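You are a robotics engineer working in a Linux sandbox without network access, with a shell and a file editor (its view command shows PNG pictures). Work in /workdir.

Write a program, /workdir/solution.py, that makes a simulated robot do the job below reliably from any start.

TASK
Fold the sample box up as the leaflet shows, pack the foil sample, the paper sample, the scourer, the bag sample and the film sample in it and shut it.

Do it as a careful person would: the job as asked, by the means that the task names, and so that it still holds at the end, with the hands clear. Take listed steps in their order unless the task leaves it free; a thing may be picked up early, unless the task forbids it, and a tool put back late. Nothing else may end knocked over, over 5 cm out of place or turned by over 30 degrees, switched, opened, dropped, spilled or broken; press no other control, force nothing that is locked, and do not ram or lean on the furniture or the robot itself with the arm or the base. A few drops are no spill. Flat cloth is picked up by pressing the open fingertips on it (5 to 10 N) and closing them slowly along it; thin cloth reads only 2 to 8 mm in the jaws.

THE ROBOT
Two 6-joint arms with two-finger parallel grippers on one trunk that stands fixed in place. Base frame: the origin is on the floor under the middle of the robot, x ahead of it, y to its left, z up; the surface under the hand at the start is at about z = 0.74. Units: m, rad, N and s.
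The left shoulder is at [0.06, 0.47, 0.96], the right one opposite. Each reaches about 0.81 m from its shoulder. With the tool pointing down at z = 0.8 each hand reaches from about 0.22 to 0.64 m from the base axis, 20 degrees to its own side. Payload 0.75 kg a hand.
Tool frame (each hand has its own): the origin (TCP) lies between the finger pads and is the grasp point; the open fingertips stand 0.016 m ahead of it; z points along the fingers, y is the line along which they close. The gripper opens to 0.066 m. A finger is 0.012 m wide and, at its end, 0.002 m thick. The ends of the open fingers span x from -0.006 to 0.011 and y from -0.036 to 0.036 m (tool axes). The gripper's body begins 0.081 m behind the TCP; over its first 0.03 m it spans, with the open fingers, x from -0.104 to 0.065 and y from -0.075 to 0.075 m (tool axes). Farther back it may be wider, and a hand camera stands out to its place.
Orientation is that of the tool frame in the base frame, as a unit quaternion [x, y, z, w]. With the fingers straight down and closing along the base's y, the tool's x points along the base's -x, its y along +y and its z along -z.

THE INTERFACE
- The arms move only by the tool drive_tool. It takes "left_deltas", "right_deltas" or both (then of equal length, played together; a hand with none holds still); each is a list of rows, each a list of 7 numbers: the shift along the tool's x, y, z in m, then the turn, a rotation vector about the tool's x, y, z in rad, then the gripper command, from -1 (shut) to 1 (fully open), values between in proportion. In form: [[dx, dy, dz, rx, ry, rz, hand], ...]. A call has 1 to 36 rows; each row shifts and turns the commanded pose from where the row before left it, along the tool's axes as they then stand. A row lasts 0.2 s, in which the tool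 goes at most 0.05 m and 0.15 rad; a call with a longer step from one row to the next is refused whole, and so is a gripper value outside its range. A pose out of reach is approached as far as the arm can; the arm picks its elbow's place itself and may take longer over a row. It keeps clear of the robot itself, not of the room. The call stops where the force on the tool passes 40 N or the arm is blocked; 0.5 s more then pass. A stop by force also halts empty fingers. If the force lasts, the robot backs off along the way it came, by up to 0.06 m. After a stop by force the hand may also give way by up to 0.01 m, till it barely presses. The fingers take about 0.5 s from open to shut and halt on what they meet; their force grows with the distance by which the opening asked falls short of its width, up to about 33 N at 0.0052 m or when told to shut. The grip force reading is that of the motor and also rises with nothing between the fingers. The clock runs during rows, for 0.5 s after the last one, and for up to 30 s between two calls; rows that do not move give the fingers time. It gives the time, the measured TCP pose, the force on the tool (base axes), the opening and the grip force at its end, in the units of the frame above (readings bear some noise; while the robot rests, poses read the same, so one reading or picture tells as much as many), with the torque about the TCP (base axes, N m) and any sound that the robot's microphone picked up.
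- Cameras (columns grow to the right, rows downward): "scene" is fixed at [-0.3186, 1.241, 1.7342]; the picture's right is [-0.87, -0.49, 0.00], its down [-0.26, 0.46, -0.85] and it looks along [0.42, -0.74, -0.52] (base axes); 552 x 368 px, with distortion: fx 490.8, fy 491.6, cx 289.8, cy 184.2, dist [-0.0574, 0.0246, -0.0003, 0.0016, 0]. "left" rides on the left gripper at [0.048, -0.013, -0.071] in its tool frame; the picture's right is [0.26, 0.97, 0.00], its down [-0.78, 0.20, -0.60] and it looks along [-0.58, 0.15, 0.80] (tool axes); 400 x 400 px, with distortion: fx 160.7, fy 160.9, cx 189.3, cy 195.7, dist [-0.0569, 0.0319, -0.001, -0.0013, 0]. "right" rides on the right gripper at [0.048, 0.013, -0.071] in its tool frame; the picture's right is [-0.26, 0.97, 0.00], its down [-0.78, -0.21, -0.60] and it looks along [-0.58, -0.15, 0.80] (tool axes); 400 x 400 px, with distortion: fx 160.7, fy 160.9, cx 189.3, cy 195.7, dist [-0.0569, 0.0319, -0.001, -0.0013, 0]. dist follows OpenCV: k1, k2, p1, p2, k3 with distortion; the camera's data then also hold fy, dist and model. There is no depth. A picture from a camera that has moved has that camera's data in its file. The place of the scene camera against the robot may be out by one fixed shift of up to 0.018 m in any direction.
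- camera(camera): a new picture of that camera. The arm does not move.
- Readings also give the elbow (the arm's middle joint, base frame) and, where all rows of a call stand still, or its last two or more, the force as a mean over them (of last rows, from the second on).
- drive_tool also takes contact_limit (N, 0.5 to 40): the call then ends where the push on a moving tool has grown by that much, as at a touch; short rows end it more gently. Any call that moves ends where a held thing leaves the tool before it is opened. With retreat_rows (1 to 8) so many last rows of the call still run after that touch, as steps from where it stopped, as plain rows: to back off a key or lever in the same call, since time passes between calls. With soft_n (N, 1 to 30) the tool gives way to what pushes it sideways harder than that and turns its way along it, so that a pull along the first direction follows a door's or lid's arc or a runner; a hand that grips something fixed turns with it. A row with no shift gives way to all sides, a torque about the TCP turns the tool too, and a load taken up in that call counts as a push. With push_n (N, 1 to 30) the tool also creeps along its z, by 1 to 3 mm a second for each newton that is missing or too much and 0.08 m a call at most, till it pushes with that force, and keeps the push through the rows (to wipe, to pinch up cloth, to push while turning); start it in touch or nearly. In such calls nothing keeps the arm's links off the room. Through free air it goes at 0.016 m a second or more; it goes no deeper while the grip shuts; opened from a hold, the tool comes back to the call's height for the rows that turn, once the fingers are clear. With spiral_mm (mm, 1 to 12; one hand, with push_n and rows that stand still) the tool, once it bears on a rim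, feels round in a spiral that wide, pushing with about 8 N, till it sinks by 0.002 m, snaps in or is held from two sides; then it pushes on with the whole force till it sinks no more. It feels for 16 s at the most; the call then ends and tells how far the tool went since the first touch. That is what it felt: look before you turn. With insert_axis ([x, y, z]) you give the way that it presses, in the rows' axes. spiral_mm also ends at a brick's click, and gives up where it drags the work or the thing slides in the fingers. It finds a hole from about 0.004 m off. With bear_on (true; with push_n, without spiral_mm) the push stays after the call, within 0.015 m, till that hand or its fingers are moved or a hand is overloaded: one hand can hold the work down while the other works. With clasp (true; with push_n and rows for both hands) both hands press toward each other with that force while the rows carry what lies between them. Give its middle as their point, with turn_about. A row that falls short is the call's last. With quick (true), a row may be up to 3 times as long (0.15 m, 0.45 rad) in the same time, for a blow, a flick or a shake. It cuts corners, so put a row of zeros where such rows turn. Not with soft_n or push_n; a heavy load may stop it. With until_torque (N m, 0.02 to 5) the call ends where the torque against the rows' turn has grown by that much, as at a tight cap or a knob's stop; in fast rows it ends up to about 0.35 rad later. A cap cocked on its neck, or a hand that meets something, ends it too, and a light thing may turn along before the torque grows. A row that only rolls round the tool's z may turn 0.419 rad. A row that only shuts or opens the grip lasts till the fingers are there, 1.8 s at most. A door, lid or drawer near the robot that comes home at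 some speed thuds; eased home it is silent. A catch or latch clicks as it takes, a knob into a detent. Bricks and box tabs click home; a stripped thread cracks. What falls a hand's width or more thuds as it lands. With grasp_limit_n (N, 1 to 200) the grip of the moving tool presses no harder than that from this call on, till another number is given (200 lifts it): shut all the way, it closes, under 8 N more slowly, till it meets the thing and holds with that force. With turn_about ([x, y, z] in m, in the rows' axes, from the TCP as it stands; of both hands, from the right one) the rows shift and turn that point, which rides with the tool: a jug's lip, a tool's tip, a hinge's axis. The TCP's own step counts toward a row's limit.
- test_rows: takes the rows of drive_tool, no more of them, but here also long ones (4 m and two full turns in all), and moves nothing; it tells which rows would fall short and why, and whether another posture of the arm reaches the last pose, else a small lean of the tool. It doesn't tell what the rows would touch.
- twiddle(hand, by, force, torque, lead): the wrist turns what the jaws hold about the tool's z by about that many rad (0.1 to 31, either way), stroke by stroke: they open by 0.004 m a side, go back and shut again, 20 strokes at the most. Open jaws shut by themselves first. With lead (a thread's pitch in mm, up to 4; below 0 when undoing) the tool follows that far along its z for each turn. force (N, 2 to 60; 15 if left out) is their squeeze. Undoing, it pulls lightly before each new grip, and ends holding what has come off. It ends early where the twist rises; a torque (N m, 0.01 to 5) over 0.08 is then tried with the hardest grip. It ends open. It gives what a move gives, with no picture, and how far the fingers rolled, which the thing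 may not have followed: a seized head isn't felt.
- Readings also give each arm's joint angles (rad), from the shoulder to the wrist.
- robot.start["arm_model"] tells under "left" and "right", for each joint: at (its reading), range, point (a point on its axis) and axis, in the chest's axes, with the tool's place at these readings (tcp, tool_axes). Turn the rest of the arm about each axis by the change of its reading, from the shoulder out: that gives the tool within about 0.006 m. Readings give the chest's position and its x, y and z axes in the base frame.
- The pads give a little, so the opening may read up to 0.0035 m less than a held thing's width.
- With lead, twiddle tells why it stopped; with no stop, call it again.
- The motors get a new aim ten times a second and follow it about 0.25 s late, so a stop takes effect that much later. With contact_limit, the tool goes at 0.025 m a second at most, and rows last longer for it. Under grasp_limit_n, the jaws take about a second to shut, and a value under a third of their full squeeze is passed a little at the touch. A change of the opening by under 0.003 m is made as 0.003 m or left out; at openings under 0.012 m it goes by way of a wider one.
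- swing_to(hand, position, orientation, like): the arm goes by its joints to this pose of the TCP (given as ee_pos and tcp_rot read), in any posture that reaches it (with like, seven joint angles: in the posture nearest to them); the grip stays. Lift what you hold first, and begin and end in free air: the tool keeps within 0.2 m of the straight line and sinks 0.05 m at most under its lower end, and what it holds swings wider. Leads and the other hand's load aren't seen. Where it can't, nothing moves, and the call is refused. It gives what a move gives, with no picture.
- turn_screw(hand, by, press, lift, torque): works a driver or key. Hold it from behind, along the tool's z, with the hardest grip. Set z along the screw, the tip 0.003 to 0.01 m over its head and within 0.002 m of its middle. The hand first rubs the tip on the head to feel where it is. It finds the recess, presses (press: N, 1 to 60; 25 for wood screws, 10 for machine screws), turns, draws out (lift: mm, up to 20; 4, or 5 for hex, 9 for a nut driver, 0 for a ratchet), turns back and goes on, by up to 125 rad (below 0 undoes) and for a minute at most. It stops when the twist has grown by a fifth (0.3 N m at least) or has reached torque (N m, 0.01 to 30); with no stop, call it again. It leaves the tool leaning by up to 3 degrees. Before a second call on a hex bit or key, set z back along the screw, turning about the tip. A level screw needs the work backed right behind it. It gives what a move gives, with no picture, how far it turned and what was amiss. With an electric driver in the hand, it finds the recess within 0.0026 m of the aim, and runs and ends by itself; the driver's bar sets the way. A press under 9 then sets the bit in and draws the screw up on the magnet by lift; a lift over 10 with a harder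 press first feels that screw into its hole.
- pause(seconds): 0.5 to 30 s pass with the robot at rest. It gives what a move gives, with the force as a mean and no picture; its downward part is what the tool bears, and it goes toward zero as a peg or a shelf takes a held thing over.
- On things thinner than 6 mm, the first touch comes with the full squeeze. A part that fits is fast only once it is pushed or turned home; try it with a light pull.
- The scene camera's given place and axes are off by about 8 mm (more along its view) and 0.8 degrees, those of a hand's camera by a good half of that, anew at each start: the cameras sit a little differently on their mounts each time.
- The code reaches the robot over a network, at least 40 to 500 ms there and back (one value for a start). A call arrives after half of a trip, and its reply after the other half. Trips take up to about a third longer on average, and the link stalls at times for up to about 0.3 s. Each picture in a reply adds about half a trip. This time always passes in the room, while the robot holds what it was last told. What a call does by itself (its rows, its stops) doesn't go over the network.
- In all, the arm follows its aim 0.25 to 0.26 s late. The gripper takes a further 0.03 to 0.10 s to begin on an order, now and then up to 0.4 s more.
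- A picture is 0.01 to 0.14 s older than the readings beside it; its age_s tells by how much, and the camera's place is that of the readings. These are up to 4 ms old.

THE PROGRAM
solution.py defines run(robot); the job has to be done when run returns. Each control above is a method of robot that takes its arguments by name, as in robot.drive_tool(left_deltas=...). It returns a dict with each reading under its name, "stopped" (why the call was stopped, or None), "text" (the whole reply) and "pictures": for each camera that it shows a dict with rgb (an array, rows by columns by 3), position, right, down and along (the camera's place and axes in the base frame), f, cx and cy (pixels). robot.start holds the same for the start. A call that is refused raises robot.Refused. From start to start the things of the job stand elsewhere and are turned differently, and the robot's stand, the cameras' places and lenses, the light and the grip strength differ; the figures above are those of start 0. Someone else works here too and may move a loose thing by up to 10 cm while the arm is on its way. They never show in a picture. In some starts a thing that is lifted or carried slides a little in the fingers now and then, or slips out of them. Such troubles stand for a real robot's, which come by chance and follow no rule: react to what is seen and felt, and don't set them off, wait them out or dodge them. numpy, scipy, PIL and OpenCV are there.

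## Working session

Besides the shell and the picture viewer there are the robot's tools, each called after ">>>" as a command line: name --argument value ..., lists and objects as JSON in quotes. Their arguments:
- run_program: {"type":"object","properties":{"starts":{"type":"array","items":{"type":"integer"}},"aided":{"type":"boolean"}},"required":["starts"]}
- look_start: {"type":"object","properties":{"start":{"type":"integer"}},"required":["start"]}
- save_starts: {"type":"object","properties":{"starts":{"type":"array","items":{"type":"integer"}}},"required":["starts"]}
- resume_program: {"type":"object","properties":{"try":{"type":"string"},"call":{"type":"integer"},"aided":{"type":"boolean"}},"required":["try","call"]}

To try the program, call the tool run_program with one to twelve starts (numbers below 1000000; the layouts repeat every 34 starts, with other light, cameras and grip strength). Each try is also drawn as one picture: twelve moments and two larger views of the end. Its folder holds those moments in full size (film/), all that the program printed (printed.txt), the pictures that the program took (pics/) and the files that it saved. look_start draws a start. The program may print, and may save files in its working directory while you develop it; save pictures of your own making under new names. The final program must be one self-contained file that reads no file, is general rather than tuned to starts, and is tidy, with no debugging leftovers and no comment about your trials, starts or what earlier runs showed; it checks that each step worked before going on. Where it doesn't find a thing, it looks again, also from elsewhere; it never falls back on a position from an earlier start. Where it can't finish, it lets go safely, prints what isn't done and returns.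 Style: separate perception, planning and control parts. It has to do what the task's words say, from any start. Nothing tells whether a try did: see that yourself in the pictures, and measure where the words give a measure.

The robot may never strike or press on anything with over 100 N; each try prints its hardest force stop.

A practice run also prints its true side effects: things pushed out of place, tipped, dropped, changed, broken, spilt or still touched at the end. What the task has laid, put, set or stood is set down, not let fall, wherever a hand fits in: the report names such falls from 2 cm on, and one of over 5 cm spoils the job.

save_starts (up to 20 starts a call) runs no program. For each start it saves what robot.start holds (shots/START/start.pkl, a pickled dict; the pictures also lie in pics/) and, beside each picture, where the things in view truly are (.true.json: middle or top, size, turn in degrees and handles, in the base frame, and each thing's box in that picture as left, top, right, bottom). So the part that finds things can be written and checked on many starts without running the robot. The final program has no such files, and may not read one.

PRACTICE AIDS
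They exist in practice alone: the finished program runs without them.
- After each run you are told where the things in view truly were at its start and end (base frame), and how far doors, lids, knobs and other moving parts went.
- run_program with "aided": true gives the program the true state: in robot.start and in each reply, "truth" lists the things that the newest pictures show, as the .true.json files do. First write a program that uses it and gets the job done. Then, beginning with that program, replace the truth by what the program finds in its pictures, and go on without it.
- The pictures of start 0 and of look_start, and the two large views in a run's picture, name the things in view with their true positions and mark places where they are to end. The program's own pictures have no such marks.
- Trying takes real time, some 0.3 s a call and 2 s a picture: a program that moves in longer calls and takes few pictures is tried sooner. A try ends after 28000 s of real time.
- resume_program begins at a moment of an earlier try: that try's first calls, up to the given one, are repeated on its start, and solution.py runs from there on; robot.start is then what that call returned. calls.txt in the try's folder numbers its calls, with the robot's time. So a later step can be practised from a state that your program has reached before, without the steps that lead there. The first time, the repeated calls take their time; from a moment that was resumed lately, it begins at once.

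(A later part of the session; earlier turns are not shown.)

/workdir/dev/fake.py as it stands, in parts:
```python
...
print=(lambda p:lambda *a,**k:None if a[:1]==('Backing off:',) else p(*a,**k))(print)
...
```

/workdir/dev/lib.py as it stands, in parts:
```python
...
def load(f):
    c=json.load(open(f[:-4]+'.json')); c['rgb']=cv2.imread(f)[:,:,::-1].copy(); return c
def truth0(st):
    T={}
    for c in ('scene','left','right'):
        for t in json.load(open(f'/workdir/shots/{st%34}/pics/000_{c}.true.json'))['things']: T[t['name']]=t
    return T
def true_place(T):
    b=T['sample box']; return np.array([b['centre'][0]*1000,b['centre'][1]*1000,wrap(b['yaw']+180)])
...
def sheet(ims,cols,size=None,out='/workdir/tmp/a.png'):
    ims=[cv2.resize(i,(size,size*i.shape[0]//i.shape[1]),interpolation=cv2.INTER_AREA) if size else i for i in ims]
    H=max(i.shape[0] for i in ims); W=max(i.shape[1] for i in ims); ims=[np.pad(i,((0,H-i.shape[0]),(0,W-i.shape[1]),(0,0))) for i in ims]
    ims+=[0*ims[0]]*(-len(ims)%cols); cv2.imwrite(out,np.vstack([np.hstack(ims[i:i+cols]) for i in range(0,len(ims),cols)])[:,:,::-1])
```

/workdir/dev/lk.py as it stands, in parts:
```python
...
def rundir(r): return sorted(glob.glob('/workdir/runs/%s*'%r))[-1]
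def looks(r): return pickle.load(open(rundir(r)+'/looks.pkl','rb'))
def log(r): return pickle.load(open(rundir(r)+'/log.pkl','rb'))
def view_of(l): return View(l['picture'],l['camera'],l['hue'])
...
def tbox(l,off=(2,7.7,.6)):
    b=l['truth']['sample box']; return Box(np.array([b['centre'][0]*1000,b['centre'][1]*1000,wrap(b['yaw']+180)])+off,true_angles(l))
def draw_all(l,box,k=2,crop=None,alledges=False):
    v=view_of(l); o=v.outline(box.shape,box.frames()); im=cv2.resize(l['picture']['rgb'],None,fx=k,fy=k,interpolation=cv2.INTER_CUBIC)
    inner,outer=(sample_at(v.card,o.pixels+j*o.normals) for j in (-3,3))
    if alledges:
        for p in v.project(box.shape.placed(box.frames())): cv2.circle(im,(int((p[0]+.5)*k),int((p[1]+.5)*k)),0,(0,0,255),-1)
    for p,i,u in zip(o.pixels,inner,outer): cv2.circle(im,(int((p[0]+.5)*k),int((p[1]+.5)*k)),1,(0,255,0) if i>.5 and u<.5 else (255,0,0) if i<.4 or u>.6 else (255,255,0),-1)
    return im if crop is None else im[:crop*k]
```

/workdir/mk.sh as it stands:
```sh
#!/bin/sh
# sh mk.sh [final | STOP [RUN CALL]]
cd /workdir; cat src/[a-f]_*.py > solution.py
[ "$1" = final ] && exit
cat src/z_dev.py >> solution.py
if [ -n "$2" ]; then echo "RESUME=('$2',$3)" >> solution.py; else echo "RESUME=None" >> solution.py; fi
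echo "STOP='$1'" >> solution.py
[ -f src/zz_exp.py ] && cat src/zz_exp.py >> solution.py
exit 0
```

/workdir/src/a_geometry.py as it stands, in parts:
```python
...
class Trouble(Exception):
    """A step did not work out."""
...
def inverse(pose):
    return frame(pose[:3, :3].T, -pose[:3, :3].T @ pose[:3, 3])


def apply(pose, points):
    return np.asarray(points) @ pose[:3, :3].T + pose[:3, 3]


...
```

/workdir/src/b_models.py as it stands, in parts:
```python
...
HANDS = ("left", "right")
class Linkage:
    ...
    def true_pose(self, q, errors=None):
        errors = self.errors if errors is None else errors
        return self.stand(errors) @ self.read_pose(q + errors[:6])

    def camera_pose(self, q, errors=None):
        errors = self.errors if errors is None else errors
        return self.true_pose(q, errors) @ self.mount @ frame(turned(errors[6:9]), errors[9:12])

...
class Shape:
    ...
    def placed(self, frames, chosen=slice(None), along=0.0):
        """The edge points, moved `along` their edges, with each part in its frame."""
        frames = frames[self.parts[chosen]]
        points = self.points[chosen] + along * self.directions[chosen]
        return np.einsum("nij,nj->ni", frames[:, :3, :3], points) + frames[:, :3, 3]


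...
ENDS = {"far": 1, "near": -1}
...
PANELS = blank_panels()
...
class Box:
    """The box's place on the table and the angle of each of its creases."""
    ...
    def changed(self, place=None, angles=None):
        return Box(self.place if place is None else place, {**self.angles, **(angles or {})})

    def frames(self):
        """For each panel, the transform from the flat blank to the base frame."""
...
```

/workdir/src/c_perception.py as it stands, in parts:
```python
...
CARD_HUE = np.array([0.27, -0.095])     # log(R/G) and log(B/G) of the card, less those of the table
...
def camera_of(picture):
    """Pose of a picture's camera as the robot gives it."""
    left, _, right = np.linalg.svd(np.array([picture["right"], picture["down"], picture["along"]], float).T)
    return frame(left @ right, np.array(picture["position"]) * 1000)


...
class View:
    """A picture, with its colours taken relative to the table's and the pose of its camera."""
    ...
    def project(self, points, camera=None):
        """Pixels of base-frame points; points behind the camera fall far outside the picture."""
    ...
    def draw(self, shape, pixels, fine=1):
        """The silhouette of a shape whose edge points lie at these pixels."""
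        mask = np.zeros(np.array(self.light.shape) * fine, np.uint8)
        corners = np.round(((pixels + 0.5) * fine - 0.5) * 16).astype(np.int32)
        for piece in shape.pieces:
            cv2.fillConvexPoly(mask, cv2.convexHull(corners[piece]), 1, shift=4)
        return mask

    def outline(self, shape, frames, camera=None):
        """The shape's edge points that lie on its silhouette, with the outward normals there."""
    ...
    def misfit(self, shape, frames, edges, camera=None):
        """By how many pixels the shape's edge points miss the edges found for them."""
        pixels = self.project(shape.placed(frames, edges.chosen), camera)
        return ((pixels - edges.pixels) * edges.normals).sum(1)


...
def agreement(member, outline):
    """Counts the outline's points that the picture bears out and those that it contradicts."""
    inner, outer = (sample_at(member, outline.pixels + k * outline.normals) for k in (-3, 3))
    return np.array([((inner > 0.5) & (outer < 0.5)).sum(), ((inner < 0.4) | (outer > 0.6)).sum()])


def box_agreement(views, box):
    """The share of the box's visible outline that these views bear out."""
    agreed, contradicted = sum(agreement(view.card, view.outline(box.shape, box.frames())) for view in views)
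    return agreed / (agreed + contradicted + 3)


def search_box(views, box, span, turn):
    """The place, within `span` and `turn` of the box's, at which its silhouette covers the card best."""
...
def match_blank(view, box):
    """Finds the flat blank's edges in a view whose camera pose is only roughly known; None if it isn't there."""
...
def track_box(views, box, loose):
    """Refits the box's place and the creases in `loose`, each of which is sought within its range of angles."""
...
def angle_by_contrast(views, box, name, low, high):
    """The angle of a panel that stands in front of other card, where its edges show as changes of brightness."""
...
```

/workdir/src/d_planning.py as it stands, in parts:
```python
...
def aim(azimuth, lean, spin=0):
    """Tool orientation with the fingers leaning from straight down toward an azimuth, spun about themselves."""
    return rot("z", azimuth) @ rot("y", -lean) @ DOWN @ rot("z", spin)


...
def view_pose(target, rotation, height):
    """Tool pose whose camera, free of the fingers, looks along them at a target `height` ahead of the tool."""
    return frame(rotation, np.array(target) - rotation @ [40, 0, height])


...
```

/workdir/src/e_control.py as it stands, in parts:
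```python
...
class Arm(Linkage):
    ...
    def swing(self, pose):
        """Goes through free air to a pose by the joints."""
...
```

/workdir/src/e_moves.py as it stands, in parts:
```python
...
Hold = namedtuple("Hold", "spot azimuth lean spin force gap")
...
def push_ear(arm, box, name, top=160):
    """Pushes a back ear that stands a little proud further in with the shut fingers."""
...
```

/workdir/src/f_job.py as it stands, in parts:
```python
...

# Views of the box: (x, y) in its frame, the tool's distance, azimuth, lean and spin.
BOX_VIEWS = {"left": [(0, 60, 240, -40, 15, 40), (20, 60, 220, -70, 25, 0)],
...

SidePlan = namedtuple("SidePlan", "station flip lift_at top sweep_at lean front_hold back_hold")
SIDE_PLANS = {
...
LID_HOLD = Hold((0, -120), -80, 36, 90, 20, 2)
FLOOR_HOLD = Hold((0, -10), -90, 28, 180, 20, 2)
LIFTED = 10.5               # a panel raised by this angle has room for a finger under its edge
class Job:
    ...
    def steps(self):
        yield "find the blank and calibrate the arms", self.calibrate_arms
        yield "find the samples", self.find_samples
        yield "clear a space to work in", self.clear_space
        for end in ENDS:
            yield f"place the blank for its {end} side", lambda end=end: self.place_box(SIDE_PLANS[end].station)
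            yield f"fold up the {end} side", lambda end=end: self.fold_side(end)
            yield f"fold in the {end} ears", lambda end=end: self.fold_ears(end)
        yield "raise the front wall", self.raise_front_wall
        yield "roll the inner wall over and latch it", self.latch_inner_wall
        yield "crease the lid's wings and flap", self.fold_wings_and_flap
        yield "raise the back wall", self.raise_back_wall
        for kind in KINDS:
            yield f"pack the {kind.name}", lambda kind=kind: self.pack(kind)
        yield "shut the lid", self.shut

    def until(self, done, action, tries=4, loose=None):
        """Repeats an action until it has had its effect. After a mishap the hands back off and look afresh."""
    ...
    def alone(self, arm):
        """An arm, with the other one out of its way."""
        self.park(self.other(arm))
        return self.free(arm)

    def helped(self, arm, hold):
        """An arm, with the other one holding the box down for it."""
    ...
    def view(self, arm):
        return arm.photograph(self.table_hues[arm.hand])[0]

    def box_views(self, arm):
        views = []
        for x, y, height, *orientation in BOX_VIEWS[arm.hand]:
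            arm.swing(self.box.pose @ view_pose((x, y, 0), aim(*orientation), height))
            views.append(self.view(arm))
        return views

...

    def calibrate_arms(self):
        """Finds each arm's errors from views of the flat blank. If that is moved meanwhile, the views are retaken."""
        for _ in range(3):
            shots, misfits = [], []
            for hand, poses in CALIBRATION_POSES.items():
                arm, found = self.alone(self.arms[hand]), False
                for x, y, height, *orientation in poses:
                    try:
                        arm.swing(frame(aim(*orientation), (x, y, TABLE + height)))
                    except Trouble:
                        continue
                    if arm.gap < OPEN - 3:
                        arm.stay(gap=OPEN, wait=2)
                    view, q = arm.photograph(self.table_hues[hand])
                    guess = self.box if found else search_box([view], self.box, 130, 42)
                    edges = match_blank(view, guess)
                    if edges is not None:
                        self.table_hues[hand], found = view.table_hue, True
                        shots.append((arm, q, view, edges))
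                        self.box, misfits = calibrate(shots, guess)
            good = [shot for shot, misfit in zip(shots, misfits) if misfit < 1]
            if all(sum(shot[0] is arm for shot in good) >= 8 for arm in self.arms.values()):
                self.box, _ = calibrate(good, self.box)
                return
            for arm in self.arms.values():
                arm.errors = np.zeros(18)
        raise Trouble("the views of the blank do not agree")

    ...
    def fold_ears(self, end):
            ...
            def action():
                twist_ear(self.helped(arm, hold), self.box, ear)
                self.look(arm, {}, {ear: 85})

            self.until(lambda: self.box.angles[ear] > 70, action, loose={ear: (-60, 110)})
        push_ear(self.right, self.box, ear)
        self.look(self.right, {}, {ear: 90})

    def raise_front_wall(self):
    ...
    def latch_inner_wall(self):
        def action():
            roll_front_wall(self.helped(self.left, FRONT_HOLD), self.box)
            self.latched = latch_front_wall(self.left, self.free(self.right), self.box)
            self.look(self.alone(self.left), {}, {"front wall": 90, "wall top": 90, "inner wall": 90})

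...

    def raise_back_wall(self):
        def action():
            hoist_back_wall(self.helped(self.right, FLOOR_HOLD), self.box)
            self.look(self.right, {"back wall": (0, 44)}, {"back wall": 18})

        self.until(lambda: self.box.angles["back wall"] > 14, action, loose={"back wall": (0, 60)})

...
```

```bash
cd /workdir; python3 - <<'EOF'
p='src/f_job.py'; s=open(p).read()
s=s.replace('''                self.look(arm, {}, {ear: 85})

            self.until(lambda: self.box.angles[ear] > 70, action, loose={ear: (-60, 110)})
        push_ear(self.right, self.box, ear)
        self.look(self.right, {}, {ear: 90})
''','''                self.look(arm, loose, {ear: 83})

            loose = {ear: (-60, 110), f"{end} side": (60, 110)}
            self.until(lambda: self.box.angles[ear] > 70, action, loose=loose)
''')
s=s.replace('''        self.until(lambda: self.box.angles["back wall"] > 14, action, loose''','''        for end in ENDS:
            self.square_ear(f"{end} back ear", EAR_HOLDS[end])
        self.until(lambda: self.box.angles["back wall"] > 14, action, loose''')
s=s.replace('''    def raise_back_wall(self):''','''    def square_ear(self, ear, hold):
        """An ear that overhangs the back wall's crease would jam the wall."""
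        def action():
            push_ear(self.helped(self.right, hold), self.box, ear)
            self.look(self.right, loose, {ear: 90})

        loose = {ear: (60, 110)}
        self.until(lambda: self.box.angles[ear] > 84.5, action, loose=loose)

    def raise_back_wall(self):''')
s=s.replace('''FLOOR_HOLD = Hold''','''EAR_HOLDS = {"far": Hold((-55, 5), -85, 30, 180, 20, 2), "near": Hold((55, 5), -80, 30, 180, 20, 2)}
FLOOR_HOLD = Hold''')
a=s.index("    def box_views(self, arm):"); b=s.index("    def calibrate_arms")
s=s[:a]+'''    def box_views(self, arm, panels):
        """Views of the box that favour these panels."""
        middles = [apply(inverse(self.box.pose) @ pose, [*PANELS[name].outline.mean(0), 0])
                   for name, pose in zip(PANELS, self.box.frames()) if name in panels]
        focus = np.mean(middles or [(0, -60 * arm.sign, 0)], 0) * [0.4, 0.7, 0]
        views = []
        for offset, height, *orientation in BOX_VIEWS[arm.hand]:
            arm.swing(self.box.pose @ view_pose(focus + [0, offset, 0], aim(*orientation), height))
            views.append(self.view(arm))
        return views

    def update_box(self, views, loose):
        box, _ = track_box(views, self.box, loose)
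        if box_agreement(views, box) < 0.85:
            searched, _ = track_box(views, search_box(views, self.box, 120, 30), loose)
            box = max(box, searched, key=lambda box: box_agreement(views, box))
            if box_agreement(views, box) < 0.7:
                raise Trouble("the box does not look as it should")
        ears = [name for name in loose if name.endswith(" ear") and box.angles[name] > 10]
        self.box = box.changed(angles={ear: angle_by_contrast(views, box, ear, 10, 110) for ear in ears})

    def look(self, arm, loose=None, expected=None):
        """Measures the box's place, and the creases in `loose` within their ranges."""
        self.box = self.box.changed(angles=expected)
        self.update_box(self.box_views(arm, loose or {}), loose or {})

    def overview(self, loose):
        views = [view for arm in self.arms.values() for view in self.box_views(self.alone(arm), loose)]
        self.update_box(views, loose)

'''+s[b:]
a=s.index("# Views of the box:"); b=s.index("SidePlan = ")
s=s[:a]+'''# Views of the box: how far along its y from the part of interest, the tool's distance, azimuth, lean and spin.
BOX_VIEWS = {"left": [(20, 250, -35, 15, 35), (10, 220, -70, 28, 0)],
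             "right": [(-20, 250, 35, 15, -35), (-10, 220, 70, 28, 0)]}

'''+s[b:]
s=s.replace('''self.look(self.alone(self.left), {}, {"front wall": 90, "wall top": 90, "inner wall": 90})''','''self.look(self.alone(self.left), dict.fromkeys(["far side", "near side", "front wall"], (70, 100)),
                      dict.fromkeys(["front wall", "wall top", "inner wall", "far front ear", "near front ear"], 90))''')
open(p,'w').write(s)
EOF
python3 dev/dry2.py 8 2>&1 | cut -c1-200
cat > tmp/t.py <<'EOF'
exec(open('/workdir/dev/lib.py').read())
out=[]
for n in range(34):
  for h in HANDS:
    p=load(f'shots/{n}/pics/000_{h}.png'); v=View(p,camera_of(p)); tp=true_place(truth0(n)); b=Box(tp)
    m=cv2.erode(v.draw(b.shape,v.project(b.shape.placed(b.frames()))),np.ones((25,25)))>0; m[140:]=0
    if m.sum()>3000: out.append((n,h[0],round(float((v.card[m]>.5).mean()),2),round(float(np.median(v.light[m]-2*v.hue[m][:,1])),2)))
print(sorted(out,key=lambda o:o[2])[:8]); print(sorted(out,key=lambda o:o[3])[:8], max(o[3] for o in out))
EOF
python3 tmp/t.py
```

```text
8 t838 calls 530 cpu 6 fo>4.4 pa>1.6 sc>3.7 ba>1.6 fi>1.3
fold up the far side | swing<box_views<look<fold_side | apart left 17 [8] 1
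[(1, 'l', 0.87, 5.38), (4, 'l', 0.9, 5.29), (2, 'r', 0.95, 5.16), (16, 'l', 0.97, 5.37), (17, 'l', 0.97, 5.41), (9, 'r', 0.98, 5.35), (19, 'l', 0.98, 5.21), (25, 'r', 0.98, 5.4)]
[(19, 'r', 1.0, 5.11), (3, 'r', 1.0, 5.12), (2, 'r', 0.95, 5.16), (9, 'l', 1.0, 5.17), (4, 'r', 1.0, 5.18), (32, 'l', 1.0, 5.19), (2, 'l', 1.0, 5.2), (32, 'r', 0.99, 5.2)] 5.49
```

```bash
cd /workdir; sed -i 's/(10, 220, -70, 28, 0)/(20, 235, -70, 30, 0)/; s/(-10, 220, 70, 28, 0)/(-20, 235, 70, 30, 0)/; s/(20, 250, -35, 15, 35)/(30, 255, -40, 18, 35)/; s/(-20, 250, 35, 15, -35)/(-30, 255, 40, 18, -35)/' src/f_job.py; python3 dev/dry2.py 8 5 14 9 2>&1 | cut -c1-200; sh mk.sh 'fold up the far'
```

```text
8 t841 calls 530 cpu 6 fo>4.4 pa>1.6 sc>3.7 ba>1.6 fi>1.3
5 t894 calls 574 cpu 8 fi~0.0 ba~0.8 fo>4.4 pa>1.7 sc>2.4 ba>2.2 fi>1.2
14 t890 calls 573 cpu 7 ba~0.8 fo~8.1 fo>4.4 pa>1.6 sc>2.4 ba>1.6 fi>1.2
9 t968 calls 618 cpu 9 fi~0.0 ba~0.8 fo~0.0 fo>4.4 pa~13.1 pa>1.6 sc>2.4 ba>2.2 fi>1.2
fold up the far side | swing<box_views<look<fold_side | apart left 27 [5, 8, 9, 14] 4
```

>>> run_program --starts '[39,43,48]' --aided true

```text
start 39: the program ran to its end; ended at 194 s after 125 calls; force stops 0; side effects: none; picture: runs/089_start39/film.png
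truly, at the start (base frame, m): sample box middle [0.42, 0.037, 0.741], turned 172.0 degrees; foil sample middle [0.319, 0.341, 0.751], turned -172.0 degrees; sample box inside top [0.42, 0.036, 0.743], turned 172.0 degrees; paper sample middle [0.504, 0.359, 0.751], turned 148.0 degrees; scourer middle [0.405, -0.513, 0.751], turned 54.0 degrees; bag sample middle [0.277, -0.415, 0.753], turned -35.0 degrees; film sample middle [0.542, -0.348, 0.753], turned 24.0 degrees; sample box lid flap middle [0.371, -0.294, 0.741], turned to 0.0 degrees (shut 90.0, open 0.0); sample box lid middle [0.386, -0.188, 0.741], turned to 0.0 degrees (shut 90.0, open 0.0); sample box right side middle [0.285, 0.057, 0.741], turned to 0.0 degrees (shut 90.0, open 0.0); sample box right front ear middle [0.302, 0.171, 0.741], turned to -0.0 degrees (shut 90.0, open 0.0); sample box front wall middle [0.437, 0.153, 0.741], turned to -0.0 degrees (shut 90.0, open 0.0); sample box left lid wing middle [0.511, -0.21, 0.741], turned to 0.0 degrees (shut 90.0, open 0.0); sample box wall top middle [0.441, 0.183, 0.741], turned to -0.0 degrees (shut 90.0, open 0.0); sample box inner wall middle [0.446, 0.213, 0.741], turned to -0.0 degrees (shut 90.0, open 0.0); sample box right lid wing middle [0.261, -0.173, 0.741], turned to 0.0 degrees (shut 90.0, open 0.0)
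truly, at the end (base frame, m): sample box middle [0.341, 0.019, 0.742], turned 177.0 degrees; foil sample middle [0.319, 0.341, 0.751], turned -172.0 degrees; sample box inside top [0.341, 0.017, 0.743], turned 177.0 degrees; paper sample middle [0.504, 0.359, 0.751], turned 148.0 degrees; scourer middle [0.405, -0.513, 0.751], turned 54.0 degrees; bag sample middle [0.315, -0.552, 0.753], turned -60.0 degrees; film sample middle [0.473, -0.411, 0.753], turned -1.0 degrees; sample box wall top middle [0.348, 0.167, 0.742], turned to 0.0 degrees (shut 90.0, open 0.0); sample box front wall middle [0.346, 0.136, 0.742], turned to 0.0 degrees (shut 90.0, open 0.0); sample box inner wall middle [0.349, 0.197, 0.742], turned to 0.0 degrees (shut 90.0, open 0.0); sample box right front ear middle [0.21, 0.14, 0.742], turned to 0.0 degrees (shut 90.0, open 0.0); sample box lid flap middle [0.326, -0.316, 0.742], turned to 0.0 degrees (shut 90.0, open 0.0); sample box lid middle [0.331, -0.209, 0.741], turned to 0.0 degrees (shut 90.0, open 0.0); sample box right side middle [0.205, 0.025, 0.742], turned to 0.0 degrees (shut 90.0, open 0.0); sample box left front ear middle [0.483, 0.128, 0.742], turned to 0.0 degrees (shut 90.0, open 0.0); sample box left lid wing middle [0.457, -0.218, 0.742], turned to 0.0 degrees (shut 90.0, open 0.0)
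truly, parts that move: sample box lid flap turns from 90 (shut) to 0 (open) degrees: 0 at the start, 0 to 0 on the way, 0 at the end; sample box lid turns from 90 (shut) to 0 (open) degrees: 0 at the start, 0 to 0 on the way, 0 at the end; sample box right side turns from 90 (shut) to 0 (open) degrees: 0 at the start, 0 to 0 on the way, 0 at the end; sample box right front ear turns from 90 (shut) to 0 (open) degrees: -0 at the start, -0 to -0 on the way, 0 at the end; sample box front wall turns from 90 (shut) to 0 (open) degrees: -0 at the start, -0 to -0 on the way, 0 at the end; sample box left lid wing turns from 90 (shut) to 0 (open) degrees: 0 at the start, 0 to 0 on the way, 0 at the end; sample box wall top turns from 90 (shut) to 0 (open) degrees: -0 at the start, -0 to -0 on the way, 0 at the end; sample box inner wall turns from 90 (shut) to 0 (open) degrees: -0 at the start, -0 to -0 on the way, 0 at the end

start 43: the program ran to its end; ended at 349 s after 228 calls; force stops 0; side effects: none; picture: runs/089_start43/film.png
truly, at the start (base frame, m): sample box middle [0.411, 0.014, 0.741], turned 150.0 degrees; foil sample middle [0.361, 0.324, 0.751], turned 128.0 degrees; sample box inside top [0.41, 0.012, 0.743], turned 150.0 degrees; paper sample middle [0.702, 0.248, 0.751], turned -119.0 degrees; scourer middle [0.424, -0.505, 0.751], turned -111.0 degrees; bag sample middle [0.341, -0.37, 0.753], turned 3.0 degrees; film sample middle [0.523, -0.39, 0.753], turned 21.0 degrees; sample box right side middle [0.293, 0.082, 0.741], turned to 0.0 degrees (shut 90.0, open 0.0); sample box left lid wing middle [0.404, -0.25, 0.741], turned to 0.0 degrees (shut 90.0, open 0.0); sample box right back ear middle [0.235, -0.018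, 0.741], turned to 0.0 degrees (shut 90.0, open 0.0); sample box lid middle [0.297, -0.184, 0.741], turned to -0.0 degrees (shut 90.0, open 0.0); sample box lid flap middle [0.243, -0.277, 0.741], turned to 0.0 degrees (shut 90.0, open 0.0); sample box right front ear middle [0.351, 0.182, 0.741], turned to -0.0 degrees (shut 90.0, open 0.0); sample box back wall middle [0.353, -0.087, 0.741], turned to -0.0 degrees (shut 90.0, open 0.0); sample box left back ear middle [0.472, -0.154, 0.741], turned to 0.0 degrees (shut 90.0, open 0.0); sample box front wall middle [0.47, 0.115, 0.741], turned to -0.0 degrees (shut 90.0, open 0.0)
truly, at the end (base frame, m): sample box middle [0.347, 0.025, 0.742], turned 177.0 degrees; foil sample middle [0.424, 0.343, 0.751], turned 120.0 degrees; sample box inside top [0.347, 0.023, 0.743], turned 177.0 degrees; paper sample middle [0.702, 0.248, 0.751], turned -119.0 degrees; scourer middle [0.424, -0.505, 0.751], turned -111.0 degrees; bag sample middle [0.362, -0.433, 0.753], turned 30.0 degrees; film sample middle [0.497, -0.526, 0.753], turned 61.0 degrees; sample box wall top middle [0.355, 0.172, 0.742], turned to 0.0 degrees (shut 90.0, open 0.0); sample box front wall middle [0.353, 0.141, 0.741], turned to 0.0 degrees (shut 90.0, open 0.0); sample box inner wall middle [0.356, 0.202, 0.742], turned to 0.0 degrees (shut 90.0, open 0.0); sample box right front ear middle [0.217, 0.147, 0.742], turned to 0.0 degrees (shut 90.0, open 0.0); sample box lid flap middle [0.33, -0.31, 0.742], turned to 0.0 degrees (shut 90.0, open 0.0); sample box lid middle [0.335, -0.203, 0.741], turned to 0.0 degrees (shut 90.0, open 0.0); sample box right side middle [0.211, 0.032, 0.742], turned to 0.0 degrees (shut 90.0, open 0.0); sample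 box left lid wing middle [0.461, -0.213, 0.742], turned to 0.1 degrees (shut 90.0, open 0.0); sample box left front ear middle [0.489, 0.133, 0.742], turned to 0.0 degrees (shut 90.0, open 0.0)
truly, parts that move: sample box right side turns from 90 (shut) to 0 (open) degrees: 0 at the start, 0 to 0 on the way, 0 at the end; sample box left lid wing turns from 90 (shut) to 0 (open) degrees: 0 at the start, 0 to 0.1 on the way, 0.1 at the end; sample box right back ear turns from 90 (shut) to 0 (open) degrees: 0 at the start, 0 to 0 on the way, 0 at the end; sample box lid turns from 90 (shut) to 0 (open) degrees: -0 at the start, -0.1 to -0 on the way, 0 at the end; sample box lid flap turns from 90 (shut) to 0 (open) degrees: 0 at the start, 0 to 0 on the way, 0 at the end; sample box right front ear turns from 90 (shut) to 0 (open) degrees: -0 at the start, -0 to -0 on the way, 0 at the end; sample box back wall turns from 90 (shut) to 0 (open) degrees: -0 at the start, -0 to -0 on the way, -0 at the end; sample box left back ear turns from 90 (shut) to 0 (open) degrees: 0 at the start, 0 to 0 on the way, 0 at the end
Backing off: stopped in row 1 (left hand): the held thing left the tool; the commanded pose is now the measured one

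start 48: the program ran to its end; ended at 187 s after 125 calls; force stops 0; side effects: none; picture: runs/089_start48/film.png
truly, at the start (base frame, m): sample box middle [0.349, -0.032, 0.741], turned -161.0 degrees; foil sample middle [0.655, 0.224, 0.751], turned 69.0 degrees; sample box inside top [0.349, -0.034, 0.743], turned -161.0 degrees; paper sample middle [0.396, 0.402, 0.751], turned -28.0 degrees; scourer middle [0.436, -0.463, 0.751], turned 99.0 degrees; bag sample middle [0.281, -0.409, 0.753], turned -23.0 degrees; film sample middle [0.612, -0.38, 0.753], turned 26.0 degrees; sample box lid middle [0.423, -0.248, 0.741], turned to 0.0 degrees (shut 90.0, open 0.0); sample box right lid wing middle [0.305, -0.292, 0.741], turned to 0.0 degrees (shut 90.0, open 0.0); sample box back wall middle [0.387, -0.142, 0.741], turned to -0.0 degrees (shut 90.0, open 0.0); sample box front wall middle [0.311, 0.079, 0.741], turned to -0.0 degrees (shut 90.0, open 0.0); sample box wall top middle [0.301, 0.108, 0.741], turned to -0.0 degrees (shut 90.0, open 0.0); sample box right back ear middle [0.257, -0.185, 0.741], turned to 0.0 degrees (shut 90.0, open 0.0); sample box inner wall middle [0.291, 0.136, 0.741], turned to -0.0 degrees (shut 90.0, open 0.0); sample box left front ear middle [0.44, 0.121, 0.741], turned to -0.0 degrees (shut 90.0, open 0.0); sample box lid flap middle [0.458, -0.349, 0.741], turned to 0.0 degrees (shut 90.0, open 0.0)
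truly, at the end (base frame, m): sample box middle [0.328, 0.022, 0.742], turned -178.0 degrees; foil sample middle [0.519, 0.342, 0.751], turned 60.0 degrees; sample box inside top [0.328, 0.021, 0.743], turned -178.0 degrees; paper sample middle [0.396, 0.402, 0.751], turned -28.0 degrees; scourer middle [0.436, -0.463, 0.751], turned 99.0 degrees; bag sample middle [0.333, -0.51, 0.753], turned -30.0 degrees; film sample middle [0.612, -0.38, 0.753], turned 26.0 degrees; sample box wall top middle [0.322, 0.17, 0.742], turned to 0.0 degrees (shut 90.0, open 0.0); sample box front wall middle [0.324, 0.139, 0.742], turned to 0.0 degrees (shut 90.0, open 0.0); sample box inner wall middle [0.321, 0.2, 0.742], turned to 0.0 degrees (shut 90.0, open 0.0); sample box lid flap middle [0.342, -0.313, 0.742], turned to 0.0 degrees (shut 90.0, open 0.0); sample box right front ear middle [0.187, 0.132, 0.742], turned to 0.0 degrees (shut 90.0, open 0.0); sample box lid middle [0.337, -0.206, 0.741], turned to 0.0 degrees (shut 90.0, open 0.0); sample box left front ear middle [0.46, 0.143, 0.742], turned to 0.0 degrees (shut 90.0, open 0.0); sample box right side middle [0.192, 0.017, 0.742], turned to 0.0 degrees (shut 90.0, open 0.0); sample box left lid wing middle [0.464, -0.204, 0.742], turned to 0.1 degrees (shut 90.0, open 0.0)
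truly, parts that move: sample box lid turns from 90 (shut) to 0 (open) degrees: 0 at the start, 0 to 0 on the way, 0 at the end; sample box right lid wing turns from 90 (shut) to 0 (open) degrees: 0 at the start, 0 to 0 on the way, 0 at the end; sample box back wall turns from 90 (shut) to 0 (open) degrees: -0 at the start, -0 to -0 on the way, -0 at the end; sample box front wall turns from 90 (shut) to 0 (open) degrees: -0 at the start, -0 to -0 on the way, 0 at the end; sample box wall top turns from 90 (shut) to 0 (open) degrees: -0 at the start, -0 to -0 on the way, 0 at the end; sample box right back ear turns from 90 (shut) to 0 (open) degrees: 0 at the start, 0 to 0 on the way, 0 at the end; sample box inner wall turns from 90 (shut) to 0 (open) degrees: -0 at the start, -0 to -0 on the way, 0 at the end; sample box left front ear turns from 90 (shut) to 0 (open) degrees: -0 at the start, -0 to -0 on the way, 0 at the end
```

```bash
cd /workdir; for d in $(ls -d runs/* | tail -3); do echo $d; cat $d/out.txt | cut -c1-200; done
```

```text
runs/089_start39
0 #0 t0 find the blank and calibrate the arms
  cal [422.1  44.6  -7.7] [2.1 7.6 0.3] [ 0.7 -0.5  0.5 -4.3 -0.2  2.2] [ 0.4  0.1  0.1  0.9 -2.8  1.7]
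1 #42 t62 find the samples
   sc[ 8  9 -2] ba[  8   6 180] fi[6 9 1] fo[ -1   6 181] pa[-3 10  1]
2 #53 t80 clear a space to work in
  #64 pick_up film sample  g25.4
  #85 pick_up bag sample  g25.1
3 #96 t149 place the blank for its far side
  #101 t156 [421.8, 44.7, -7.7] e(2 8 0.3) a0.99 
  #113 t176 [351.6, 28.1, -3.0] e(2 7 1.0) a0.99 
  #125 t194 [342.6, 26.1, -1.8] e(2 7 1.2) a0.97 
end #125 t194 fw=0 wt=0 iw=0 bw=-0 ld=0 f=0 fs=0 ffe=0 fbe=0 fw=0 ns=0 nfe=0 nbe=0 nw=0
runs/089_start43
0 #0 t0 find the blank and calibrate the arms
  cal [410.3  13.2 -30.1] [-0.7 -0.8 -0.1] [ 1.2 -0.1  0.3 -3.5 -0.3  1. ] [ 0.9 -0.3  0.3 -3.2  0.1  1.5]
1 #84 t118 find the samples
   sc[ -2  -3 179] ba[-2  1  1] fi[-3  0  0] fo[-1  0 -1] pa[ -1   3 180]
2 #95 t135 clear a space to work in
  #106 pick_up film sample  g25.5
  #127 pick_up bag sample  g25.1
  #149 pick_up foil sample  g33.7
  #151 STOP stopped in row 1 (left hand): the held thing left the tool; the commanded pose is now the measured one
 ! Backing off: stopped in row 1 (left hand): the held thing left the tool; the commanded pose is now the measured one
  #164 pick_up foil sample  g33.3
3 #175 t265 place the blank for its far side
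  #179 t271 [410.0, 13.1, -30.1] e(-1 -1 -0.1) a0.94 
  #191 t292 [364.4, 25.6, -12.3] e(-2 -0 -0.3) a0.92 
  #204 t312 [356.8, 25.7, -7.8] e(-1 1 0.2) a0.98 
  #216 t330 [347.9, 25.0, -3.8] e(-2 0 0.2) a0.98 
  #228 t348 [345.6, 24.5, -3.1] e(-1 -0 -0.1) a0.95 
end #228 t348 fw=0 wt=0 iw=0 bw=-0 ld=0 f=0 fs=0 ffe=0 fbe=0 fw=0 ns=0 nfe=0 nbe=0 nw=0
runs/089_start48
0 #0 t0 find the blank and calibrate the arms
  cal [352.5 -30.2  19.5] [3.5 1.8 0.5] [-1.   0.3  0.2  2.1  0.2  2.5] [ 1.   0.1 -0.5 -2.3 -1.5  1.3]
1 #42 t58 find the samples
   sc[7 3 4] ba[  8   2 180] fi[6 3 0] fo[1 3 0] pa[  1  -3 181]
2 #53 t75 clear a space to work in
  #64 pick_up bag sample  g25.1
  #86 pick_up foil sample  g36.1
3 #97 t146 place the blank for its far side
  #101 t151 [352.3, -30.3, 19.5] e(3 2 0.5) a0.99 
  #113 t169 [331.9, 16.9, 6.1] e(3 2 0.1) a0.99 
  #125 t187 [330.9, 24.0, 2.8] e(3 2 0.8) a0.99 
end #125 t187 fw=0 wt=0 iw=0 bw=-0 ld=0 f=0 fs=0 ffe=0 fbe=0 fw=0 ns=0 nfe=0 nbe=0 nw=0
```

```bash
cd /workdir; cat >> dev/lk.py <<'EOF'
class _U(pickle.Unpickler):
    def persistent_load(s,p): return None if p=='robot' else globals()[p]
def state(r,n=None):
    fs=sorted(glob.glob(rundir(r)+'/state_*.pkl'),key=lambda f:int(f.split('_')[-1][:-4]))
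    return _U(open(fs[-1] if n is None else rundir(r)+'/state_%d.pkl'%n,'rb')).load()[0]
def trace(r,a,b,hands=HANDS,parts=(),off=None):
    job=state(r); G=log(r); L=looks(r)
    g=[l for l in L if 'group' in l][1]; off=np.array(g['box'][0])-tbox(g,0).place if off is None else off
    for n,c,k,rep,T in G:
        if a<=n<=b and 'time' in rep:
            box=tbox(dict(truth=T),off); s=''
            for h in hands:
                q=np.delete(np.array(rep[h+'_joint angles']),2); p=apply(inverse(box.pose)@job.arms[h].true_pose(q),[4,0,16])
                s+=' %s(%.0f %.0f %.0f)g%.0f/%.0f F(%.0f %.0f %.0f)'%(h[0],*p,rep[h+'_finger_gap']*1000,rep[h+'_grasp_force'],*rep[h+'_ft_force'])
            print(n,c[:2],'t%.0f'%rep['time'],'[%.0f %.0f %.1f]'%tuple(box.place),s,*['%.0f'%box.angles[p] for p in parts],rep['stopped'] or '')
EOF
python3 - <<'EOF'
exec(open('/workdir/dev/lk.py').read())
trace('089_start43',180,202); trace('089_start39',102,110)
EOF
```

```text
180 sw t274 [410 13 -30.1]  l(-25 77 84)g40/0 F(-14 15 1) r(128 -325 215)g32/0 F(1 -0 0) 
181 sw t276 [410 13 -30.1]  l(-25 78 83)g40/0 F(-13 13 1) r(0 -217 87)g32/0 F(-7 -10 3) 
182 dr t278 [410 13 -30.1]  l(-23 75 3)g66/0 F(3 -2 6) r(-2 -210 4)g66/0 F(3 1 6) 
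183 dr t279 [410 13 -30.1]  l(-22 75 3)g66/0 F(-10 10 10) r(-1 -209 3)g66/0 F(7 8 13) 
184 dr t283 [367 23 -14.1]  l(-65 69 3)g66/0 F(13 -9 4) r(14 -210 3)g66/0 F(-10 -7 12) 
185 dr t284 [365 24 -13.1]  l(-69 65 3)g66/0 F(12 -6 2) r(16 -209 3)g66/0 F(-15 -10 12) 
186 dr t287 [365 25 -12.1]  l(-68 66 95)g66/0 F(-0 -0 -9) r(13 -211 93)g66/0 F(-1 -1 -9) 
187 sw t288 [365 25 -12.1]  l(-68 66 95)g66/0 F(-1 -0 -8) r(69 -348 214)g66/0 F(12 6 -1) 
188 sw t290 [365 25 -12.1]  l(-94 68 221)g66/0 F(9 -14 2) r(69 -349 214)g66/0 F(10 6 -1) 
190 sw t292 [365 25 -12.1]  l(-86 120 195)g66/0 F(10 -11 -0) r(68 -349 213)g66/0 F(11 5 -1) 
192 sw t294 [365 25 -12.1]  l(-24 34 84)g66/0 F(-10 15 0) r(68 -349 214)g66/0 F(9 4 -2) 
193 sw t296 [365 25 -12.1]  l(-24 33 84)g66/0 F(-10 12 1) r(-4 -216 87)g66/0 F(-8 -9 3) 
194 dr t298 [365 25 -12.1]  l(-23 30 3)g66/0 F(-0 1 7) r(-3 -211 5)g66/0 F(2 2 6) 
195 dr t299 [365 24 -12.1]  l(-23 31 2)g66/0 F(5 -8 11) r(-3 -210 3)g66/0 F(1 1 10) 
196 dr t302 [356 25 -9.1]  l(-40 30 2)g66/0 F(14 -12 4) r(5 -212 3)g66/0 F(-14 -8 12) 
197 dr t303 [357 24 -8.1]  l(-52 23 2)g66/0 F(-3 13 7) r(6 -212 3)g66/0 F(-15 -9 12) 
198 dr t304 [357 24 -8.1]  l(-51 24 2)g66/0 F(-8 14 10) r(6 -211 3)g66/0 F(-15 -9 13) 
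199 dr t307 [357 24 -8.1]  l(-50 25 92)g66/0 F(-1 0 -8) r(8 -211 93)g66/0 F(-2 0 -10) 
200 sw t308 [357 24 -8.1]  l(-50 24 93)g66/0 F(-0 -1 -9) r(52 -350 214)g66/0 F(12 6 0) 
201 sw t310 [357 24 -8.1]  l(-82 76 220)g66/0 F(8 -13 1) r(52 -350 214)g66/0 F(11 5 -1) 
102 sw t159 [422 45 -7.7]  l(-23 33 83)g66/0 F(-15 15 0) r(-14 -382 213)g32/0 F(4 2 -2) 
103 sw t160 [422 45 -7.7]  l(-22 33 83)g66/0 F(-12 14 1) r(-4 -216 85)g32/0 F(-9 -10 3) 
104 dr t162 [422 45 -7.7]  l(-21 29 3)g66/0 F(1 0 10) r(-1 -212 4)g66/0 F(2 2 5) 
105 dr t164 [422 45 -7.7]  l(-20 29 3)g66/0 F(8 -9 12) r(-2 -213 2)g66/0 F(-4 -4 12) 
106 dr t166 [353 29 -3.7]  l(-33 28 3)g66/0 F(14 -11 5) r(-4 -219 2)g66/0 F(12 9 4) 
107 dr t168 [352 29 -3.7]  l(-37 24 3)g66/0 F(2 8 7) r(-3 -219 2)g66/0 F(8 1 7) 
108 dr t170 [352 29 -3.7]  l(-39 23 94)g66/0 F(0 -1 -8) r(-5 -219 92)g66/0 F(1 -1 -9) 
109 sw t172 [352 29 -3.7]  l(-38 23 94)g66/0 F(1 -2 -7) r(30 -357 214)g66/0 F(11 5 -2) 
110 sw t174 [352 29 -3.7]  l(-71 78 222)g66/0 F(8 -13 2) r(30 -358 214)g66/0 F(11 6 -1) 
```

```bash
cd /workdir; cat > tmp/t.py <<'EOF'
exec(open('/workdir/dev/lk.py').read())
L=looks('089_start43'); job=state('089_start43')
print([(l['hand'][0],np.round(tbox(l,0).place).astype(int).tolist()) for l in L[:42:6]])
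ims=[]
for i,l in enumerate(L[:40]):
    arm=job.arms[l['hand']]; v=View(l['picture'],arm.camera_pose(l['q']),job.table_hues[l['hand']]); b=tbox(l,(-.7,-.8,-.1))
    e=match_blank(v,b); a=agreement(v.card,v.outline(b.shape,b.frames()))
    v2=view_of(l); b2=Box(*l['box']); e2=match_blank(v2,b2)
    print(i,l['hand'][0],a,None if e is None else '%.2f'%np.percentile(np.abs(v.misfit(b.shape,b.frames(),e)),75),e2 is not None,end=' | ')
    if i<20 and e2 is None: ims.append(draw_all(l,b2,1,260))
sheet(ims,4)
EOF
python3 tmp/t.py
```

```text
[('l', [411, 14, -30]), ('l', [411, 14, -30]), ('r', [411, 14, -30]), ('r', [411, 14, -30]), ('l', [411, 14, -30]), ('r', [411, 14, -30]), ('r', [411, 14, -30])]
0 l [153   0] 0.27 False | 1 l [119   1] 0.34 True | 2 l [233   0] 0.23 True | 3 l [117   0] 0.27 True | 4 l [141   4] 0.27 True | 5 l [26  3] None False | 6 l [98 39] None False | 7 l [148  42] None False | 8 l [107   0] 0.22 True | 9 l [91  0] 0.33 True | 10 r [123   0] 0.32 True | 11 r [88  2] 0.50 True | 12 r [107  12] 0.30 True | 13 r [72  0] 0.19 True | 14 r [150   0] 0.28 True | 15 r [151   0] 0.29 True | 16 r [75  0] 0.28 True | 17 r [52  9] None False | 18 r [130   0] 0.31 True | 19 r [214   0] 0.30 True | 20 l [142   0] 0.35 True | 21 l [121   2] 0.42 True | 22 l [236   9] 0.22 True | 23 l [115   1] 0.24 True | 24 l [146   8] 0.33 True | 25 l [26  9] None False | 26 l [96 34] None False | 27 l [146   1] 0.25 True | 28 l [107   0] 0.14 True | 29 l [96  0] 0.44 True | 30 r [123   0] 0.38 True | 31 r [89  2] 0.47 True | 32 r [110  13] 0.30 True | 33 r [70  0] 0.28 True | 34 r [149   0] 0.14 True | 35 r [160   0] 0.27 True | 36 r [74  0] 0.25 True | 37 r [47  9] None False | 38 r [128   0] 0.32 True | 39 r [210   0] 0.30 True | 
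```

View /workdir/tmp/a.png

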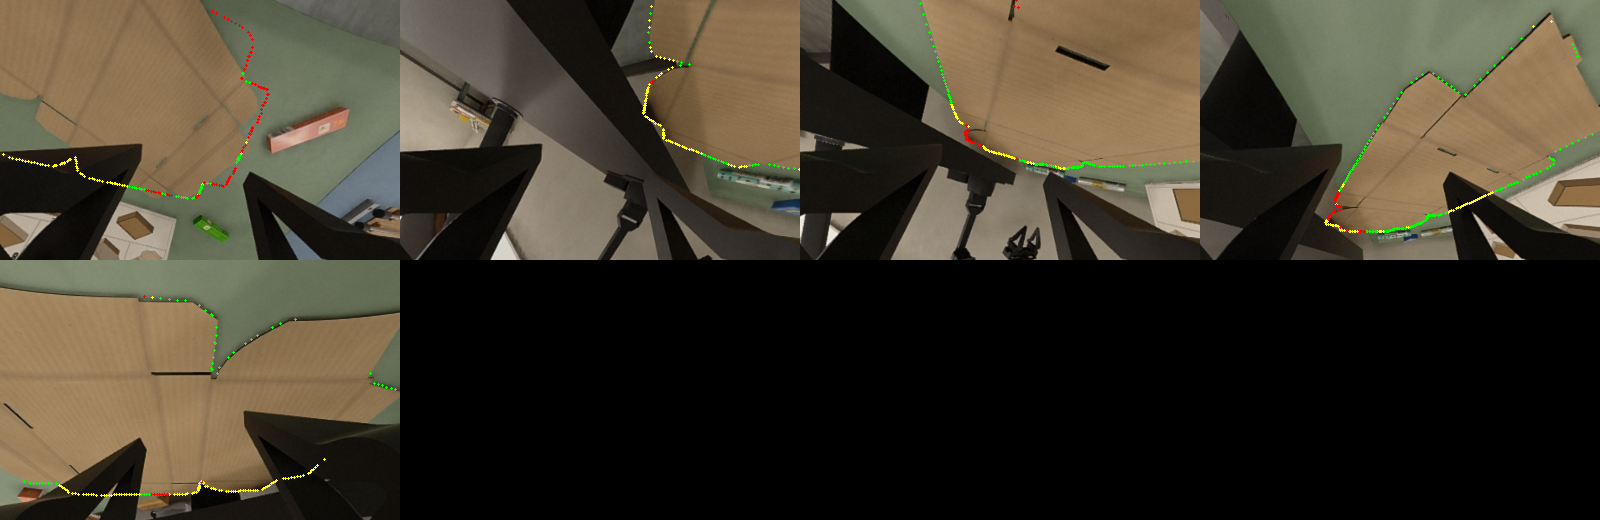

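```bash
cd /workdir; cat > tmp/t.py <<'EOF'
exec(open('/workdir/dev/lk.py').read())
ims=[]
for r in ('089_start43','089_start39','089_start48','088'):
  L=looks(r); job=state(r); off=np.array(state(r,int(min(int(f.split('_')[-1][:-4]) for f in glob.glob(rundir(r)+'/state_*')))).box.place)-tbox(L[3],0).place
  im=np.full((300,300,3),255,np.uint8)
  for col in ((0,160,0),(255,0,0)):
   for i,l in enumerate(L[:20]):
    arm=job.arms[l['hand']]; v=View(l['picture'],arm.camera_pose(l['q']),job.table_hues[l['hand']]); box=tbox(l,off)
    m=v.draw(box.shape,v.project(box.shape.placed(box.frames())))
    inn=cv2.erode(m,np.ones((7,7)))>0; out=(cv2.dilate(m,np.ones((25,25)))>0)&(cv2.dilate(m,np.ones((7,7)))==0)
    inn[140:]=0
    sel=(out if col[0]==0 else inn)&(v.light>3.9)&((v.hue[...,0]<.12)|(v.light-2*v.hue[...,1]>4.55)); h=v.hue[sel][::3 if col[0]==0 else 40]
    im[np.clip(120-h[:,1]*500,0,299).astype(int),np.clip(50+h[:,0]*500,0,299).astype(int)]=col
  im[:,50]=0; im[120]=0; im[:,150]=128; im[170]=128
  n=CARD_HUE[::-1]*[-1,1]
  for k in (.3,.15): a,b=k*n-CARD_HUE,k*n+2*CARD_HUE; cv2.line(im,(int(50+a[0]*500),int(120-a[1]*500)),(int(50+b[0]*500),int(120-b[1]*500)),(0,0,255))
  ims.append(im)
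sheet(ims,4)
EOF
python3 tmp/t.py
```

```text
(no output)
```

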